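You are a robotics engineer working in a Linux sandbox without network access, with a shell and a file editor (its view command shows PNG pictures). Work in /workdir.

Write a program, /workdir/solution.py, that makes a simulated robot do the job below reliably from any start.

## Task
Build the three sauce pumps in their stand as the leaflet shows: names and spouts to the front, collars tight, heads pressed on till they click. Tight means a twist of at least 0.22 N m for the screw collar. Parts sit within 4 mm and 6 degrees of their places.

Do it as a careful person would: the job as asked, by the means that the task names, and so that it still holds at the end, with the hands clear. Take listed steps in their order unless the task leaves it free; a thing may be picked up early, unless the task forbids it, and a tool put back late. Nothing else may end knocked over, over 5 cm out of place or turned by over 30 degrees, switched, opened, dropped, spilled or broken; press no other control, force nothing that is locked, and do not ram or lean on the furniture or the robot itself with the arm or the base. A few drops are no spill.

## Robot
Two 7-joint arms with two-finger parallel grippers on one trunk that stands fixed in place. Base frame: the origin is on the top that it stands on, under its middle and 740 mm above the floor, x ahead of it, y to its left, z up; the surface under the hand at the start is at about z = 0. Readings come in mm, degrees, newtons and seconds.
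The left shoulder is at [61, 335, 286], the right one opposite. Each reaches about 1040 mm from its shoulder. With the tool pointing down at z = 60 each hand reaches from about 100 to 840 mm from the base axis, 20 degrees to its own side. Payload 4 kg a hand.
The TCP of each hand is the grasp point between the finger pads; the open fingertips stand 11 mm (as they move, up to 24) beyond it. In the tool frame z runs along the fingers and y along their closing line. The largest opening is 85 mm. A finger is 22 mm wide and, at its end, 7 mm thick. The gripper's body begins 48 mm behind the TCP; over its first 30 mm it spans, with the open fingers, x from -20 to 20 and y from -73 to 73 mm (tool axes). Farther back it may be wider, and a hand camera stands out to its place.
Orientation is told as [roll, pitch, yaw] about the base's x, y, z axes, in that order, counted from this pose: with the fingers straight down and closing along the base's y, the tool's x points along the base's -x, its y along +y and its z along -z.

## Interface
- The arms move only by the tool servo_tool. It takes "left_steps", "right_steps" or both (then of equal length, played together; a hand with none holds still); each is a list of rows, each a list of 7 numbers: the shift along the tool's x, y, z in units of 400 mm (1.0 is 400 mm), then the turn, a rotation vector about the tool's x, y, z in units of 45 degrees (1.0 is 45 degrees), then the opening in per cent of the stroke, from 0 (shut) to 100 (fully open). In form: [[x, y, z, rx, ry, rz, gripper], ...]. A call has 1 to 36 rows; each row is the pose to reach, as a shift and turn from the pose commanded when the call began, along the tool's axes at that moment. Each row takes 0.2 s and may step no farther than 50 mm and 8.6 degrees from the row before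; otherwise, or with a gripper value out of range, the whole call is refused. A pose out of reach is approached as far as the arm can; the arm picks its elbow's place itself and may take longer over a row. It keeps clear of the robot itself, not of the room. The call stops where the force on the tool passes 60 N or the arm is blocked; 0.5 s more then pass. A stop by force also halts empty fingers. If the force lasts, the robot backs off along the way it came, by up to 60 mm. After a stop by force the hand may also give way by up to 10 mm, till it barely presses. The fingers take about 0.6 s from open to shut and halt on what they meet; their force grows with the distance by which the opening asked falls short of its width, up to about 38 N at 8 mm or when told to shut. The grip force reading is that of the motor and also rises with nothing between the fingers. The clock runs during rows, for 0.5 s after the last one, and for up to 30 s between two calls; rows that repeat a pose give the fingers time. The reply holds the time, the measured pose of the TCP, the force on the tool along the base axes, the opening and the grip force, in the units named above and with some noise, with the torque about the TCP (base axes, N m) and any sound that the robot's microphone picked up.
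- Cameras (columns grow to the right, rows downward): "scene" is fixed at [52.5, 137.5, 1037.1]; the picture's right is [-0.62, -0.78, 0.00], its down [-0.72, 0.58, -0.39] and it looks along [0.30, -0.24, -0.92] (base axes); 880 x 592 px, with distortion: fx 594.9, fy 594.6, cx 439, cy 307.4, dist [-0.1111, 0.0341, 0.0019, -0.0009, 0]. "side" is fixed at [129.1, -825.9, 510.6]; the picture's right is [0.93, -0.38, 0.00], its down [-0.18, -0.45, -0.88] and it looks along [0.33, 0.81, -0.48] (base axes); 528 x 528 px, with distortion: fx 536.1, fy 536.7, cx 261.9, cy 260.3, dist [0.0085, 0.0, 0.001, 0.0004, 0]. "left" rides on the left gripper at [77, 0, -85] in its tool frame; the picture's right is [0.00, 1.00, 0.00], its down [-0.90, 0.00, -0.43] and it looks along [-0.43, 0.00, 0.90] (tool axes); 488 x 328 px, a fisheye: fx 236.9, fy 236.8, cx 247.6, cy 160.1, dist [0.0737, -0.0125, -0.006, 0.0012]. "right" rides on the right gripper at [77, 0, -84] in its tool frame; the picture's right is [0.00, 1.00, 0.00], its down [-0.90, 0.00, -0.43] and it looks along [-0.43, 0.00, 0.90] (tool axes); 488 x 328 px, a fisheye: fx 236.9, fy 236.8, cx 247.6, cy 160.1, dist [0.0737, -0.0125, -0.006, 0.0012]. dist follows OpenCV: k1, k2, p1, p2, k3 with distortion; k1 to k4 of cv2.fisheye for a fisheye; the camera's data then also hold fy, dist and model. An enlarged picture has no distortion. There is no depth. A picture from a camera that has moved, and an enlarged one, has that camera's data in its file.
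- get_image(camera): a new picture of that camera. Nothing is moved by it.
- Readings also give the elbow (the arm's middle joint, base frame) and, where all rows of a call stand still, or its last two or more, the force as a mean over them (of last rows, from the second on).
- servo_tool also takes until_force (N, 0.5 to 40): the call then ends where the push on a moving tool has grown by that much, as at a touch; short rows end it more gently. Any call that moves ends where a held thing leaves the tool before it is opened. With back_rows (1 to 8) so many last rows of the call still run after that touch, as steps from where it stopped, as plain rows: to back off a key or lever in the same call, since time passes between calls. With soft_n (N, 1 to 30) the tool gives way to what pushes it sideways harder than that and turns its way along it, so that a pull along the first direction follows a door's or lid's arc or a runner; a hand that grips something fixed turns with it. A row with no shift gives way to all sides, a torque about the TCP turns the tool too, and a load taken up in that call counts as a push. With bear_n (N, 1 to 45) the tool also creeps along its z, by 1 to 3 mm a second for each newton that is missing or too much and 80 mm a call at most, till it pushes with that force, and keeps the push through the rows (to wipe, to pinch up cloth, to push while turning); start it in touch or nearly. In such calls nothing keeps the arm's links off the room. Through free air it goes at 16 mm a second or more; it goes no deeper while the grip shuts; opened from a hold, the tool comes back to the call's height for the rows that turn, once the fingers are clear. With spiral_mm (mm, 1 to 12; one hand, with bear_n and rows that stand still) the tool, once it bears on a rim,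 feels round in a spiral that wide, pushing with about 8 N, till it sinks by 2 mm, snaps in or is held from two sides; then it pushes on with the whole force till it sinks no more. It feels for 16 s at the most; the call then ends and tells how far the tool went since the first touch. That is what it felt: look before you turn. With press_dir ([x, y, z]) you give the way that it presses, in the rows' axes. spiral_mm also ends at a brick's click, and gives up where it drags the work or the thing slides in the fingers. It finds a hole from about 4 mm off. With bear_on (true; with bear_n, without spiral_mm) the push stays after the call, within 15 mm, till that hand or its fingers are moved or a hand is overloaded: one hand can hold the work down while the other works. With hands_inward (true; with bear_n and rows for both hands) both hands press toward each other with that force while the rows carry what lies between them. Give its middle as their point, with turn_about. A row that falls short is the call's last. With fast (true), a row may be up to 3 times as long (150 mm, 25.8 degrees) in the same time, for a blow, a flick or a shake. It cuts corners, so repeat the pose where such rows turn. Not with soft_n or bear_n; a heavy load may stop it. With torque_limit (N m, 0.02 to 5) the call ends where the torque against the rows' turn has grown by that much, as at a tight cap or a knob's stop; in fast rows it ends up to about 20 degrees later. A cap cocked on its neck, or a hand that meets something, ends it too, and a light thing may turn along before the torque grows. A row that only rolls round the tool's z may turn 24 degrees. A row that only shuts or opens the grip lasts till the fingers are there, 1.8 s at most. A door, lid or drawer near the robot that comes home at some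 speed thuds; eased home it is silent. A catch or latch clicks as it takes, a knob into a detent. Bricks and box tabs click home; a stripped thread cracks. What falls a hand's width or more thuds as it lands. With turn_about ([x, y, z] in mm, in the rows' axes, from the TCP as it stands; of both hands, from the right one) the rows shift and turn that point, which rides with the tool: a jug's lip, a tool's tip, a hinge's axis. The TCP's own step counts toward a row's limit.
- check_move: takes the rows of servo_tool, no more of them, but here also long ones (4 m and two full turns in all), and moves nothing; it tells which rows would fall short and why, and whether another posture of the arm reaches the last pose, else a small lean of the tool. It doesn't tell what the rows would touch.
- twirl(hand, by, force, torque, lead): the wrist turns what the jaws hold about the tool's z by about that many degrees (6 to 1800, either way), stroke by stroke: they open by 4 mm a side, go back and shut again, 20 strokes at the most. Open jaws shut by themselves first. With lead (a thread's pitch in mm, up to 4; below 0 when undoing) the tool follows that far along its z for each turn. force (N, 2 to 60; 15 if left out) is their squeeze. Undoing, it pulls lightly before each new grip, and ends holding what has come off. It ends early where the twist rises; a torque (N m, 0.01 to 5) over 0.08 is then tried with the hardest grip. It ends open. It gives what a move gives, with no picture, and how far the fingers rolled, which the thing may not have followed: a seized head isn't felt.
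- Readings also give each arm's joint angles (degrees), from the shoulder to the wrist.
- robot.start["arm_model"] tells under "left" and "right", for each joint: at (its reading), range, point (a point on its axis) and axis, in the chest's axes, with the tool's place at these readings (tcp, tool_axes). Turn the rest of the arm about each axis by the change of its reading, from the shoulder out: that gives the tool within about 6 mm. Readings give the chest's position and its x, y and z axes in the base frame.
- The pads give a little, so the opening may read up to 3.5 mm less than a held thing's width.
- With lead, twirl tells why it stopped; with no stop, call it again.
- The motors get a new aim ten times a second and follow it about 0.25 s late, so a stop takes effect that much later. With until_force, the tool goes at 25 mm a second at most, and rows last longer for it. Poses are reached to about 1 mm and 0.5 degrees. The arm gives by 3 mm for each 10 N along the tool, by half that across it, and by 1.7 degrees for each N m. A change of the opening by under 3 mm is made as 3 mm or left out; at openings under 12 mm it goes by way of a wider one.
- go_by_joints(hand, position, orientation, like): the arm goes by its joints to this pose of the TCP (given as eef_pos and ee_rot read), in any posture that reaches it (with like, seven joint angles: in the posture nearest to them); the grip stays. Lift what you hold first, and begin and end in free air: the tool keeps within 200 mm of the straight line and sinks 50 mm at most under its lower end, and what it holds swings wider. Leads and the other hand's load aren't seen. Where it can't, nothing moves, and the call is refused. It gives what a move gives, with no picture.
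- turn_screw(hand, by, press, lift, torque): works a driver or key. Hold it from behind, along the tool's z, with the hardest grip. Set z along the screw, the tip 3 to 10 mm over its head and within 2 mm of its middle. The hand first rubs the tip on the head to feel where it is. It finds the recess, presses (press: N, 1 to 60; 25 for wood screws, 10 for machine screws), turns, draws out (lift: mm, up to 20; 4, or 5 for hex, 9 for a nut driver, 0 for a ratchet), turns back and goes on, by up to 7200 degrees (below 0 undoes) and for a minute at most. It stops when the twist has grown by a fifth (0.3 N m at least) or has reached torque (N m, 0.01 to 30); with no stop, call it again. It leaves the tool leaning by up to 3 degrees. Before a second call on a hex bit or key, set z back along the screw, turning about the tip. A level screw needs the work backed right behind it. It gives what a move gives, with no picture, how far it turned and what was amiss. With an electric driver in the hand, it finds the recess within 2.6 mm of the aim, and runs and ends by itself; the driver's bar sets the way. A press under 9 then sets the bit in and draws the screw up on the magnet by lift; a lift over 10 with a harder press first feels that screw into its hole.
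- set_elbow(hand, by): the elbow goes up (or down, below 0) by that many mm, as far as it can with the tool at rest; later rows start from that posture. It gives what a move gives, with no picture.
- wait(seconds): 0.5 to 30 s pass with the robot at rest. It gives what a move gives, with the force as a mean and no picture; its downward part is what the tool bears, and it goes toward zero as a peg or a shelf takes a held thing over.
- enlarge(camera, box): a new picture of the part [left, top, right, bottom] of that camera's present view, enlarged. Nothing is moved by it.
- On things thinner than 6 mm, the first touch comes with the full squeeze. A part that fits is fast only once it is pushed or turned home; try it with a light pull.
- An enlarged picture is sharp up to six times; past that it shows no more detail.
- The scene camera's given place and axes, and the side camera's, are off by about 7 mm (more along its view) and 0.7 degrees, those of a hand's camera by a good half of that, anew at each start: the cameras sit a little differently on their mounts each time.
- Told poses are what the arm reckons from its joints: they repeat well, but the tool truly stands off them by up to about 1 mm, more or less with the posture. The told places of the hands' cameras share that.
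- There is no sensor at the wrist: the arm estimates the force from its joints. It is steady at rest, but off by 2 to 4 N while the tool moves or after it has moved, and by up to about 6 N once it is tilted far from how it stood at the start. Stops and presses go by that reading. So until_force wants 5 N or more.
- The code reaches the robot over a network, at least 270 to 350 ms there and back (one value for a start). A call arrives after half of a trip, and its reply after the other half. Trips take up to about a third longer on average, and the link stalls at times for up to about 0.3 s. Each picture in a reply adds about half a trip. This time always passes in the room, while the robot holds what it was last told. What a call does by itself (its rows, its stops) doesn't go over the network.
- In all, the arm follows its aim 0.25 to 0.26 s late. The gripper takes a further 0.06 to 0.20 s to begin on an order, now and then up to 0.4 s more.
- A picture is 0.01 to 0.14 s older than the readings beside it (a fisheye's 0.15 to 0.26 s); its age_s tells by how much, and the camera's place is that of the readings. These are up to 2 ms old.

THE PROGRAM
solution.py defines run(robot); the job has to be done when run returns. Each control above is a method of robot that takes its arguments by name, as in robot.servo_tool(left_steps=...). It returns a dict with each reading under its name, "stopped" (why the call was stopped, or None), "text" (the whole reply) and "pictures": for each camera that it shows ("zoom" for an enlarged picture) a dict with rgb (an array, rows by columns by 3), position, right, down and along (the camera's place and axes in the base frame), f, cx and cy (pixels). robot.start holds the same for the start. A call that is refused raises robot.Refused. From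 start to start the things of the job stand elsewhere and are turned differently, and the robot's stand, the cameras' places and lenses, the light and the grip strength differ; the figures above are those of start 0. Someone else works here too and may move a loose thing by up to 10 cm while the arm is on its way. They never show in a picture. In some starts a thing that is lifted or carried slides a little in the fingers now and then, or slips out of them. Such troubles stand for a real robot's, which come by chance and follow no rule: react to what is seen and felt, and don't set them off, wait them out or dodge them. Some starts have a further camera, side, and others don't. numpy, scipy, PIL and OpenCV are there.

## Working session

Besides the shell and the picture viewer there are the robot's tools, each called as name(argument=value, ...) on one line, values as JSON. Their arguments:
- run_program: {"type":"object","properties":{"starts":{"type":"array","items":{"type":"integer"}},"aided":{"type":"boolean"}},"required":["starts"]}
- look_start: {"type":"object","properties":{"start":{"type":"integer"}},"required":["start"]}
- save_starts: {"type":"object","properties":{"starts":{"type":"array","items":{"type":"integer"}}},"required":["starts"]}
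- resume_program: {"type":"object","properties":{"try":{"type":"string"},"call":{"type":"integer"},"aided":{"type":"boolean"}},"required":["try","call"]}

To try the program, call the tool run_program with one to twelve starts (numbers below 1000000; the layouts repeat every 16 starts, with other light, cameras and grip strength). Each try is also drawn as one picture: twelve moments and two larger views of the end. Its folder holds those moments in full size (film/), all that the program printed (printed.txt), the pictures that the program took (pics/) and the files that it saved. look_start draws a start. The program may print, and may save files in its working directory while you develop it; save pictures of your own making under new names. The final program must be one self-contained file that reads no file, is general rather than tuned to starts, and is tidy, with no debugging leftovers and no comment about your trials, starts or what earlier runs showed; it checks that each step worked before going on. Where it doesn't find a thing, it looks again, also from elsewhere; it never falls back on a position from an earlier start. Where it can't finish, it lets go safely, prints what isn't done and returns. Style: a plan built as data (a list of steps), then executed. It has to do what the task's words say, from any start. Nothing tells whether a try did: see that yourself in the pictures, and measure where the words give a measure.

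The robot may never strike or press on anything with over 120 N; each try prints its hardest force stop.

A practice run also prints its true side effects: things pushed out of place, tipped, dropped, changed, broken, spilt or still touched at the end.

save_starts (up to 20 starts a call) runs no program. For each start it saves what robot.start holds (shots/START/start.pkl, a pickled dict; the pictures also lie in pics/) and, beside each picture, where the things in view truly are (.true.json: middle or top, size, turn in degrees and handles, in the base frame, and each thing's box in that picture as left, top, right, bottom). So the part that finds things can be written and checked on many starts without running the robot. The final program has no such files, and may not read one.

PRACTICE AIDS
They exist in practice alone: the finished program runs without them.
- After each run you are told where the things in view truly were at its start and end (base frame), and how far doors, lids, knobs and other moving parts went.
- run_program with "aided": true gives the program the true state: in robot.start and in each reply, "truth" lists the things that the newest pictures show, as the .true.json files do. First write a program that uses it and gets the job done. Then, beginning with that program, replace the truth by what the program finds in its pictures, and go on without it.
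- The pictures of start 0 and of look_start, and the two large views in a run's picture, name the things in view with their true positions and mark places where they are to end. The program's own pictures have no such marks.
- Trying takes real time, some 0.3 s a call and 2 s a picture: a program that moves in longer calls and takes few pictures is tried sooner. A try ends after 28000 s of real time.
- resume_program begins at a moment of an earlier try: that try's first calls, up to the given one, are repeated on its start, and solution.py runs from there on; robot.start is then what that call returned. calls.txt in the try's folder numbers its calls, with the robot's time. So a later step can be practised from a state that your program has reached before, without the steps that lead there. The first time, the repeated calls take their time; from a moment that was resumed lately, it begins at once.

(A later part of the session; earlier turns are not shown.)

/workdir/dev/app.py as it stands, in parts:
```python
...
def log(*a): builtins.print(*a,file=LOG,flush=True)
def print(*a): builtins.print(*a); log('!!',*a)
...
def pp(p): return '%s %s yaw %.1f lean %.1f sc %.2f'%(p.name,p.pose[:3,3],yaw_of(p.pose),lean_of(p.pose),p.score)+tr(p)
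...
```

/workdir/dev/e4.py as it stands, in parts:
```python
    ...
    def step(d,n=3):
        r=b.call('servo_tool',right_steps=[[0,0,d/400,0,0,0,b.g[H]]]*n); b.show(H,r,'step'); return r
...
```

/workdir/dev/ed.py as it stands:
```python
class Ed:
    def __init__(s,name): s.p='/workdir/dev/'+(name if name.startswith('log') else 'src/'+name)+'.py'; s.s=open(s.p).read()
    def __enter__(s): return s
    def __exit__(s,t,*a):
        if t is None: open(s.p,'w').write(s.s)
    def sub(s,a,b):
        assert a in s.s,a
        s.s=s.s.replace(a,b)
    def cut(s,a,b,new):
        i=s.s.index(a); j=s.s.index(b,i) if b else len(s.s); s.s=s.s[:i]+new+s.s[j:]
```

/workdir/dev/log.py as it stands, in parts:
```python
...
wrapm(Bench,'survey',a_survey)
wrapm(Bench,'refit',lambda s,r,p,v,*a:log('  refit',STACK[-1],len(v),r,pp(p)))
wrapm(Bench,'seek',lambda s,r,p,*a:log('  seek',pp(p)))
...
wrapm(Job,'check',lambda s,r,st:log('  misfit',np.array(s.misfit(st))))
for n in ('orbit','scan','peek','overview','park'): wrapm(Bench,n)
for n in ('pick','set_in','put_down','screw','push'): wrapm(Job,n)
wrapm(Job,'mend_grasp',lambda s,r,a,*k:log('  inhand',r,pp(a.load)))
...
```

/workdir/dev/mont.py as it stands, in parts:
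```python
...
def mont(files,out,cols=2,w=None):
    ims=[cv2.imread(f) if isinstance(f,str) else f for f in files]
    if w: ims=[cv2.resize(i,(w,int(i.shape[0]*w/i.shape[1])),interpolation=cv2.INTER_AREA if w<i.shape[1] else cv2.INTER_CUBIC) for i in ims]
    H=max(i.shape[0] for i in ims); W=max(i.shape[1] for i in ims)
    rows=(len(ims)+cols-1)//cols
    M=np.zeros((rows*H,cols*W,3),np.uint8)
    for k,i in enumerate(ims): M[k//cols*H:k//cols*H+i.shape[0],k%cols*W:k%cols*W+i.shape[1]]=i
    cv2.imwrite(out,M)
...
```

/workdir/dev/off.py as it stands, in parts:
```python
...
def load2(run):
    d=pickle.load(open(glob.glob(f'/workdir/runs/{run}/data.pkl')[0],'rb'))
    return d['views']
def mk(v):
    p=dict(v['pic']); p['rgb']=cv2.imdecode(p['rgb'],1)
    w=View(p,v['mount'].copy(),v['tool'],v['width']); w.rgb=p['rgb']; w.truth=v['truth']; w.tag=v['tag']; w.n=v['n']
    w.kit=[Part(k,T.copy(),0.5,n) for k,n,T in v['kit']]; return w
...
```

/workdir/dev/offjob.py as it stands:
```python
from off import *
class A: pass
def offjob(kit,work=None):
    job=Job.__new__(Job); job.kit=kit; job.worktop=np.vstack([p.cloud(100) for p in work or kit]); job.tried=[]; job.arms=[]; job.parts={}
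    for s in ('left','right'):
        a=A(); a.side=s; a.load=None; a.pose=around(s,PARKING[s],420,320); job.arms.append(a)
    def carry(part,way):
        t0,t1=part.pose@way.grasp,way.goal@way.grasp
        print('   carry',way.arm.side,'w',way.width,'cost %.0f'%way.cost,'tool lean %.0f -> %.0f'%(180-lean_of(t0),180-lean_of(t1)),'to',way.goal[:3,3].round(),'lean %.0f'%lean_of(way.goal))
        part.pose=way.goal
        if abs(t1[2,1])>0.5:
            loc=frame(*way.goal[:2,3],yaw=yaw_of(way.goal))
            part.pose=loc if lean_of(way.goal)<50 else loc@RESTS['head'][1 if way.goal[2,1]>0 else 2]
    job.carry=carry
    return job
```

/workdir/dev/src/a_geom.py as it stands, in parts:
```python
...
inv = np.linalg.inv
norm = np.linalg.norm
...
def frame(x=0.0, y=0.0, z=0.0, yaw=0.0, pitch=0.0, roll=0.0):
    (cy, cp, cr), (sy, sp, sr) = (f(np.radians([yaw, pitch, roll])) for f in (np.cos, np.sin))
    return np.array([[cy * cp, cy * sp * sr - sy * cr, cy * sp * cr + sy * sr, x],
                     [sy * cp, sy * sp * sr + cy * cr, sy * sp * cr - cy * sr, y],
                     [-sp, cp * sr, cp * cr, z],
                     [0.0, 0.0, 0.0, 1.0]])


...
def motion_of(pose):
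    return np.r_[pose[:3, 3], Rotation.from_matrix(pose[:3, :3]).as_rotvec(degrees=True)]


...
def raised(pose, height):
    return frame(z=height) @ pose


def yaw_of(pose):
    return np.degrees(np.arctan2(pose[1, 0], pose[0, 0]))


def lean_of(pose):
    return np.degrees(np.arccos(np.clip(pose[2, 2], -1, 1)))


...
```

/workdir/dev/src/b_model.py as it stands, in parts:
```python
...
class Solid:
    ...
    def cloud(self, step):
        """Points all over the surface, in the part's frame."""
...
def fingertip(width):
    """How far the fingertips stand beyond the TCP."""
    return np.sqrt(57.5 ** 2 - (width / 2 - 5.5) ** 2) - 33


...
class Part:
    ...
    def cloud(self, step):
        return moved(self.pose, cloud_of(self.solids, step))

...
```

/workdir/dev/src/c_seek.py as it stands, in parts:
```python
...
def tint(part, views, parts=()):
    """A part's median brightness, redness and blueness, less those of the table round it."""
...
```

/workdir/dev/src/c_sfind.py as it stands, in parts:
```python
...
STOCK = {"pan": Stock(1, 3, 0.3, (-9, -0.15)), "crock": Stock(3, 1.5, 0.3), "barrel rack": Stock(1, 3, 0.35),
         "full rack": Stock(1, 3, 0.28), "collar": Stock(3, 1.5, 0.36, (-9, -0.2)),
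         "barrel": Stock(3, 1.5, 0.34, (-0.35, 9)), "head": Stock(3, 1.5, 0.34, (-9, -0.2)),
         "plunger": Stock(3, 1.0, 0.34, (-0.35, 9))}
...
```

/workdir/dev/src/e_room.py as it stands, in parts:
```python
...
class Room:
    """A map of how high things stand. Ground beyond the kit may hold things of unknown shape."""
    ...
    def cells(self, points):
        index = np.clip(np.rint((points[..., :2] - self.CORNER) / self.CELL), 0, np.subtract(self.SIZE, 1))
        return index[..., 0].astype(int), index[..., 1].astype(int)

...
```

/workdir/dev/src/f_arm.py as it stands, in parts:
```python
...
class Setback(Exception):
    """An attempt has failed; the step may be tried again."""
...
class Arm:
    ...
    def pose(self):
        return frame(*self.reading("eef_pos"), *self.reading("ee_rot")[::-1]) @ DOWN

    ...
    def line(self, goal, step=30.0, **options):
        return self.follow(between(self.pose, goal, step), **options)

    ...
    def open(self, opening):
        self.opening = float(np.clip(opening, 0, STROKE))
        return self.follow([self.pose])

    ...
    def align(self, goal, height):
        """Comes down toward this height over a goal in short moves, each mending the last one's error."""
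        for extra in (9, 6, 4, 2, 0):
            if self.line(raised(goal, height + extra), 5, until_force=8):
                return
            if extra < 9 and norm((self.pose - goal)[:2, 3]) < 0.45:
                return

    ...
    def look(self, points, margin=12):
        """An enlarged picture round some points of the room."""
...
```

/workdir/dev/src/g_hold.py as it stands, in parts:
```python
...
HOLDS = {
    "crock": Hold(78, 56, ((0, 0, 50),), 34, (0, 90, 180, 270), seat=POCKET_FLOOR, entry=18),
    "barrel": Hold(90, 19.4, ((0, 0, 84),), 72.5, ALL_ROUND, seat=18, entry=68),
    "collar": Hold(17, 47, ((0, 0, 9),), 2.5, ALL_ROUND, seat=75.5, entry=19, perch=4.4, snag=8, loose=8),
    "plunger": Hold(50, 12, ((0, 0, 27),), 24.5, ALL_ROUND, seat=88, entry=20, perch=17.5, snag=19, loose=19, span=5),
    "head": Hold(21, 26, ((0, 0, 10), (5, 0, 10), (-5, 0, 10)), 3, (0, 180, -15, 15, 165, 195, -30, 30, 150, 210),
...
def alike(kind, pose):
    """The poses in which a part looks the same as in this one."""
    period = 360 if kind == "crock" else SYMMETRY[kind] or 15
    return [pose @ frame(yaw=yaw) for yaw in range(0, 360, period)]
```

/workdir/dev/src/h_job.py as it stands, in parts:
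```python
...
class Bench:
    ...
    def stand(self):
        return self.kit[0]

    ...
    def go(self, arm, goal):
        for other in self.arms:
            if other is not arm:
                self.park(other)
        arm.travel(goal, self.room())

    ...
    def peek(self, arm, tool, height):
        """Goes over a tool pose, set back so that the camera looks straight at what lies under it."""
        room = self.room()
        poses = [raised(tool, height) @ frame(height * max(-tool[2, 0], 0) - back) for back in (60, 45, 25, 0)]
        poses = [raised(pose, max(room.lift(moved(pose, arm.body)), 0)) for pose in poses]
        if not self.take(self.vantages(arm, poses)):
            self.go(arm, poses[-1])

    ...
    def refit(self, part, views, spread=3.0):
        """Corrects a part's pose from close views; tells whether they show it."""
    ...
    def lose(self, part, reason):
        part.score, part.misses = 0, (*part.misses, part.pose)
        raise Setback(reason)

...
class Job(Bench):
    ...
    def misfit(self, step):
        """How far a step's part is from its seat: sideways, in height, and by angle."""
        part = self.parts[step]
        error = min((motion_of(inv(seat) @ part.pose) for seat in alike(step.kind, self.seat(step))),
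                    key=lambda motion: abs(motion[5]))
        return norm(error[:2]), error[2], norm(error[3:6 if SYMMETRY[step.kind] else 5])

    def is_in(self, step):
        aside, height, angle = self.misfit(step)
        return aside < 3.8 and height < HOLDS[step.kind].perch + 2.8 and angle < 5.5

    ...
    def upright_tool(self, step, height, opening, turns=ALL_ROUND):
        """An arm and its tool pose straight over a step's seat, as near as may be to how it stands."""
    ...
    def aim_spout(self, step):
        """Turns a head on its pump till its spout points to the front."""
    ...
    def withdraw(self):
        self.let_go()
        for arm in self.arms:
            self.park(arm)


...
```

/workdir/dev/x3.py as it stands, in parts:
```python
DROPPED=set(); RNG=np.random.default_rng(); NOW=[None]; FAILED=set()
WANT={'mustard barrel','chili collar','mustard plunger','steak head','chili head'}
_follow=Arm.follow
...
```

```bash
cd /workdir/dev; python - <<'E'
from ed import Ed
with Ed('h_job') as e:
    e.sub('''    def refit(self, part, views, spread=3.0):
        """Corrects a part's pose from close views; tells whether they show it."""
''','''    def refit(self, part, views, spread=3.0, doubt=0.11):
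        """Corrects a part's pose from close views; tells whether they show it. A tilt must fit better by doubt."""
''')
    e.sub("(askew, 0.11), key","(askew, doubt), key")
    e.sub('''        if part.kind == "head":
            self.aim_spout(step)
        self.check(step)
''','''        self.check(step)
''')
    e.sub('''        return aside < 3.8 and height < HOLDS[step.kind].perch + 2.8 and angle < 5.5
''','''        straight = lean_of(self.parts[step].pose) < 10 if step.kind == "head" else angle < ANGLE
        return aside < ASIDE and height < HOLDS[step.kind].perch + HEIGHT and straight
''')
    e.sub('''ATTEMPTS, SEEN = 8, 0.4
''','''ASIDE, HEIGHT, ANGLE = 3.8, 2.8, 5.0  # how far a part may be from its seat
ATTEMPTS, SEEN = 8, 0.4
''')
    e.cut('''    def aim_spout(''','''    def withdraw(''','''    def true_up(self, step):
        """Grips a head as it sits on its pump, and turns it till it is upright with its spout to the front."""
        hold, head, seat = HOLDS["head"], self.parts[step], self.seat(step)
        height, opening, askew = hold.lowest + fingertip(hold.width), hold.width + 12, yaw_of(inv(seat) @ head.pose)
        arm, tool = self.upright_tool(step, height, opening, (askew, askew + 180))
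        grasp, arm.opening = inv(seat @ frame(yaw=askew)) @ tool, opening
        self.go(arm, raised(head.pose @ grasp, 30))
        arm.align(head.pose @ grasp, 0)
        arm.open(0)
        head.pose = frame(*head.pose[:3, 3], yaw_of(seat))
        arm.line(head.pose @ grasp)
        arm.open(opening)

    # Checking

    def measure(self, step):
        """Looks at a part from two places; returns its misfit."""
        part = self.parts[step]
        arm, tool = self.upright_tool(step, max(HOLDS[step.kind].height, 150 * (step.kind == "pan")) + 40, 60)
        self.go(arm, tool)
        views = [arm.look(part.cloud(100))]
        self.peek(arm, tool, 20)
        views.append(arm.look(part.cloud(100)))
        seen = self.refit(part, views, doubt=0) if step.kind == "head" else self.refit(part, views)
        if not seen or (step.kind == "pan" and tint(part, views)[0] > STOCK["pan"].light[1]):
            self.lose(part, "it is not seen in its place")
        return self.misfit(step)

    def check(self, step):
        aside, height, angle = self.measure(step)
        for _ in range(2):
            if step.kind == "head" and self.is_in(step) and height < HEIGHT and angle > 3:
                self.true_up(step)
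                aside, height, angle = self.measure(step)
        if height > HEIGHT:
            self.fast.discard(step)
        if aside > ASIDE or abs(height) > HEIGHT or angle > ANGLE:
            raise Setback(f"it sits {aside:.0f} mm aside, {height:.0f} mm high and {angle:.0f} degrees off")

''')
E
sed -i "s/lambda s,r,p,v,\*a:log('  refit'/lambda s,r,p,v,*a:log('  refit'/; s/for n in ('pick','set_in','put_down','screw','push'): wrapm(Job,n)/for n in ('pick','set_in','put_down','screw','push','true_up'): wrapm(Job,n)/; s/for n in ('orbit','scan','peek','overview','park')/for n in ('orbit','scan','peek','overview','park','inspect')/" log.py
cd ..; for d in runs/0*; do [ -f $d/printed.txt ] && grep -h "slipped" $d/printed.txt | awk -v d=$d '{print d, $2}'; done | sort | uniq -c | awk '{print $2,$3,$1}' | tr '\n' ';'; echo; ls -d runs/0* | wc -l; grep -h "misfit" runs/02[02]*/log.txt | sed -E 's/.*\[(.*)\]/\1/' | awk '$3>3 || $1>2.2 || $2>2 || $2<-2'
```

```text
runs/015_start68 crock: 2;runs/017_start64 plunger: 1;runs/017_start68 crock: 1;runs/017_start68 pan: 1;runs/017_start74 pan: 1;runs/017_start78 plunger: 1;runs/020_start64 barrel: 1;runs/020_start92 crock: 1;runs/020_start93 crock: 1;runs/021_start91 crock: 1;runs/021_start91 pan: 1;runs/021_start95 crock: 2;runs/022_start101 barrel: 1;runs/022_start101 collar: 1;runs/022_start103 pan: 1;runs/022_start104 crock: 2;
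72
1.5 2.5 0.3
0.5 0.2 4.7
2.6 0.1 0.2
2.6 0.  0. 
2.7 0.  0. 
2.3 0.  0. 
1.  0.7 3.5
2.5 0.  0. 
2.5 0.  0. 
```

```bash
cd /workdir; for f in runs/02[012]*/log.txt; do grep -B1 "  misfit" $f | awk -v f=$f '/refit/{r=$0} /misfit/{s=$0; gsub(/[][]/," ",s); split(s,a," "); if (a[2]>1.8 || a[3]>1.8 || a[3]<-1.8) print substr(f,6,12), a[2],a[3],a[4], substr(r,17,130)}'; done
```

```text
020_start82/ 2.2 0.2 0.7 True head [478.4 -30.8 130.2] yaw -177.3 lean 0.0 sc 0.68 | true-est [ 0.6 -0.1  0.3] dyaw 0 tilt 0 z [130.0, 152.0]
020_start82/ 1.5 2.5 0.3 True pan [412.6 -32.9   8.5] yaw -178.2 lean 0.0 sc 0.72 | true-est [ 0.4 -0.1 -2.5] dyaw 0 tilt 0 z [6.0, 24.0]
020_start86/ 2. 0. 0. True collar [476.4 117.1  75.5] yaw 178.2 lean 0.0 sc 0.66 | true-est [-0.4 -0.1  0. ] dyaw -88 tilt 0 z [75.0, 92.0]
020_start91/ 2.6 0.1 0.2 True mustard [ 445.1 -113.1    8.1] yaw -178.4 lean 0.0 sc 0.70 | true-est [-0.1  0.1 -0.1] dyaw 0 tilt 0 z [8.0, 86.0]
020_start91/ 2.6 0. 0. True collar [443.  -25.2  75.5] yaw -178.2 lean 0.0 sc 0.81 | true-est [-0.   0.2  0. ] dyaw -35 tilt 0 z [75.0, 92.0]
020_start93/ 2.7 0. 0. True collar [ 460.7 -124.5   75.5] yaw 177.5 lean 0.0 sc 0.61 | true-est [0.3 0.5 0. ] dyaw 168 tilt 0 z [75.0, 92.0]
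020_start93/ 2. 0. 0. True collar [ 454.3 -300.5   75.5] yaw 177.5 lean 0.0 sc 0.64 | true-est [-0.3  0.5  0. ] dyaw -154 tilt 0 z [75.0, 92.0]
020_start95/ 2.3 0. 0. True collar [449.5 -55.3  75.5] yaw 173.0 lean 0.0 sc 0.65 | true-est [ 0.5 -0.7  0. ] dyaw 67 tilt 0 z [75.0, 92.0]
020_start95/ 1.8 2. 0. True plunger [451.9 -53.8  90. ] yaw -142.0 lean 0.0 sc 0.62 | true-est [-0.9 -1.2 -2. ] dyaw 90 tilt 1 z [88.0, 139.0]
021_start64/ 2.3 0.6 0. True barrel [ 477.9 -114.7   18.6] yaw -75.4 lean 0.0 sc 0.69 | true-est [-0.9  0.7 -0.6] dyaw -51 tilt 0 z [18.0, 108.0]
021_start65/ 2.7 0.3 0. True barrel [ 389.2 -266.8   18.3] yaw -15.0 lean 0.0 sc 0.66 | true-est [-0.2 -0.2 -0.3] dyaw -153 tilt 0 z [18.0, 108.0]
021_start65/ 3.1 0. 0.5 True pan [ 450.4 -354.6    6. ] yaw 0.7 lean 0.0 sc 0.56 | true-est [ 0.6 -0.4  0. ] dyaw -1 tilt 0 z [6.0, 24.0]
021_start73/ 1.9 0. 0. True collar [ 481.1 -559.4   75.5] yaw 179.7 lean 0.0 sc 0.73 | true-est [-0.1  0.4  0. ] dyaw 173 tilt 0 z [75.0, 92.0]
021_start91/ 1.9 0. 0. True collar [444.2 -25.6  75.5] yaw -178.0 lean 0.0 sc 0.74 | true-est [-0.2  0.6  0. ] dyaw -165 tilt 0 z [75.0, 92.0]
022_start102 2.5 0. 0. True collar [475.6 117.6  75.5] yaw 178.1 lean 0.0 sc 0.57
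022_start102 2. 0. 0. True collar [470.6 -58.6  75.5] yaw 178.1 lean 0.0 sc 0.68
022_start103 1.9 0. 0. True collar [ 404.9 -546.6   75.5] yaw -178.8 lean 0.0 sc 0.64
022_start103 1.9 0.6 0.6 True head [ 402.8 -457.7  130.6] yaw -178.1 lean 0.0 sc 0.59
022_start104 0.8 2. 0.3 True head [ 440.8 -612.1  132. ] yaw 179.4 lean 0.0 sc 0.67
022_start105 2.5 0. 0. True collar [ 481.2 -383.1   75.5] yaw 179.7 lean 0.0 sc 0.79
```

```bash
cd /workdir/dev; python - <<'E'
from ed import Ed
with Ed('h_job') as e:
    e.sub('''        part = self.parts[step]
        error = min((motion_of(inv(seat) @ part.pose) for seat in alike(step.kind, self.seat(step))),
                    key=lambda motion: abs(motion[5]))
''','''        seats = alike(step.kind, self.seat(step)) + alike(step.kind, self.stand.pose @ frame(*step.place))
        error = min((motion_of(inv(seat) @ self.parts[step].pose) for seat in seats), key=norm)
''')
E
cat > t55.py <<'E'
from offjob import *
import re
CASES=[]
for run,title in (('021_start85','mustard barrel'),('021_start95','mustard barrel'),('021_start95','chili head'),('021_start73','steak head'),('021_start73','mustard plunger'),('021_start91','mustard barrel')):
    L=open(f'../runs/{run}/log.txt').read(); i=L.index('!! %s: no hand'%title)
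    n=int(re.findall(r'picture (\d+)',L[i:])[0]); vs=load2(run); w=mk(vs[n]); 
    pos=np.array(re.findall(r'seek \w+ \[(.*?)\]',L[:i])[-1].split(),float)
    part=min(w.kit,key=lambda p:norm(p.pose[:3,3]-pos)); first=mk([v for v in vs if not v['tag'].startswith('survey')][0]).kit
    CASES.append((run,title,w.kit,w.kit.index(part),first))
pickle.dump([(r,t,[(p.kind,p.name,p.pose) for p in k],i,[(p.kind,p.name,p.pose) for p in f]) for r,t,k,i,f in CASES],open('hem.pkl','wb'))
ims=[]
for run,title,kit,i,first in CASES:
    room=Room([p for p in kit if p is not kit[i]],np.vstack([p.cloud(100) for p in first]))
    im=cv2.applyColorMap(np.uint8(np.clip(room.heights[0]*2+40*(room.heights[0]>0),0,255)),cv2.COLORMAP_BONE); im[room.beyond>0,0]=90
    im[room.cells(kit[i].cloud(1))]=(0,0,255)
    x,y=room.cells(kit[i].cloud(100).mean(0)); im=im[x-80:x+80,y-80:y+80][::-1,::-1]
    im=cv2.resize(im,(400,400),interpolation=cv2.INTER_NEAREST); cv2.putText(im,run[4:]+' '+title,(3,14),0,0.5,(0,255,255),1); ims.append(im); print(run,pp(kit[i]))
mont(ims,'o.png',3,400)
E
OMP_NUM_THREADS=1 python t55.py
```

```text
021_start85 barrel xyz [ 374.98 -245.03    3.9 ] yaw -16.7 lean 78.2 score 0.50
021_start95 barrel xyz [ 418.28 -281.47   23.13] yaw 1.0 lean 94.4 score 0.50
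021_start95 head xyz [ 477.8  -199.58   21.  ] yaw 145.6 lean 176.5 score 0.50
021_start73 head xyz [ 481.59 -633.73   13.  ] yaw 179.6 lean 90.0 score 0.50
021_start73 plunger xyz [ 360.17 -750.52    6.  ] yaw -153.9 lean 90.0 score 0.50
021_start91 barrel xyz [ 585.35 -340.72    3.35] yaw -34.6 lean 78.2 score 0.50
```

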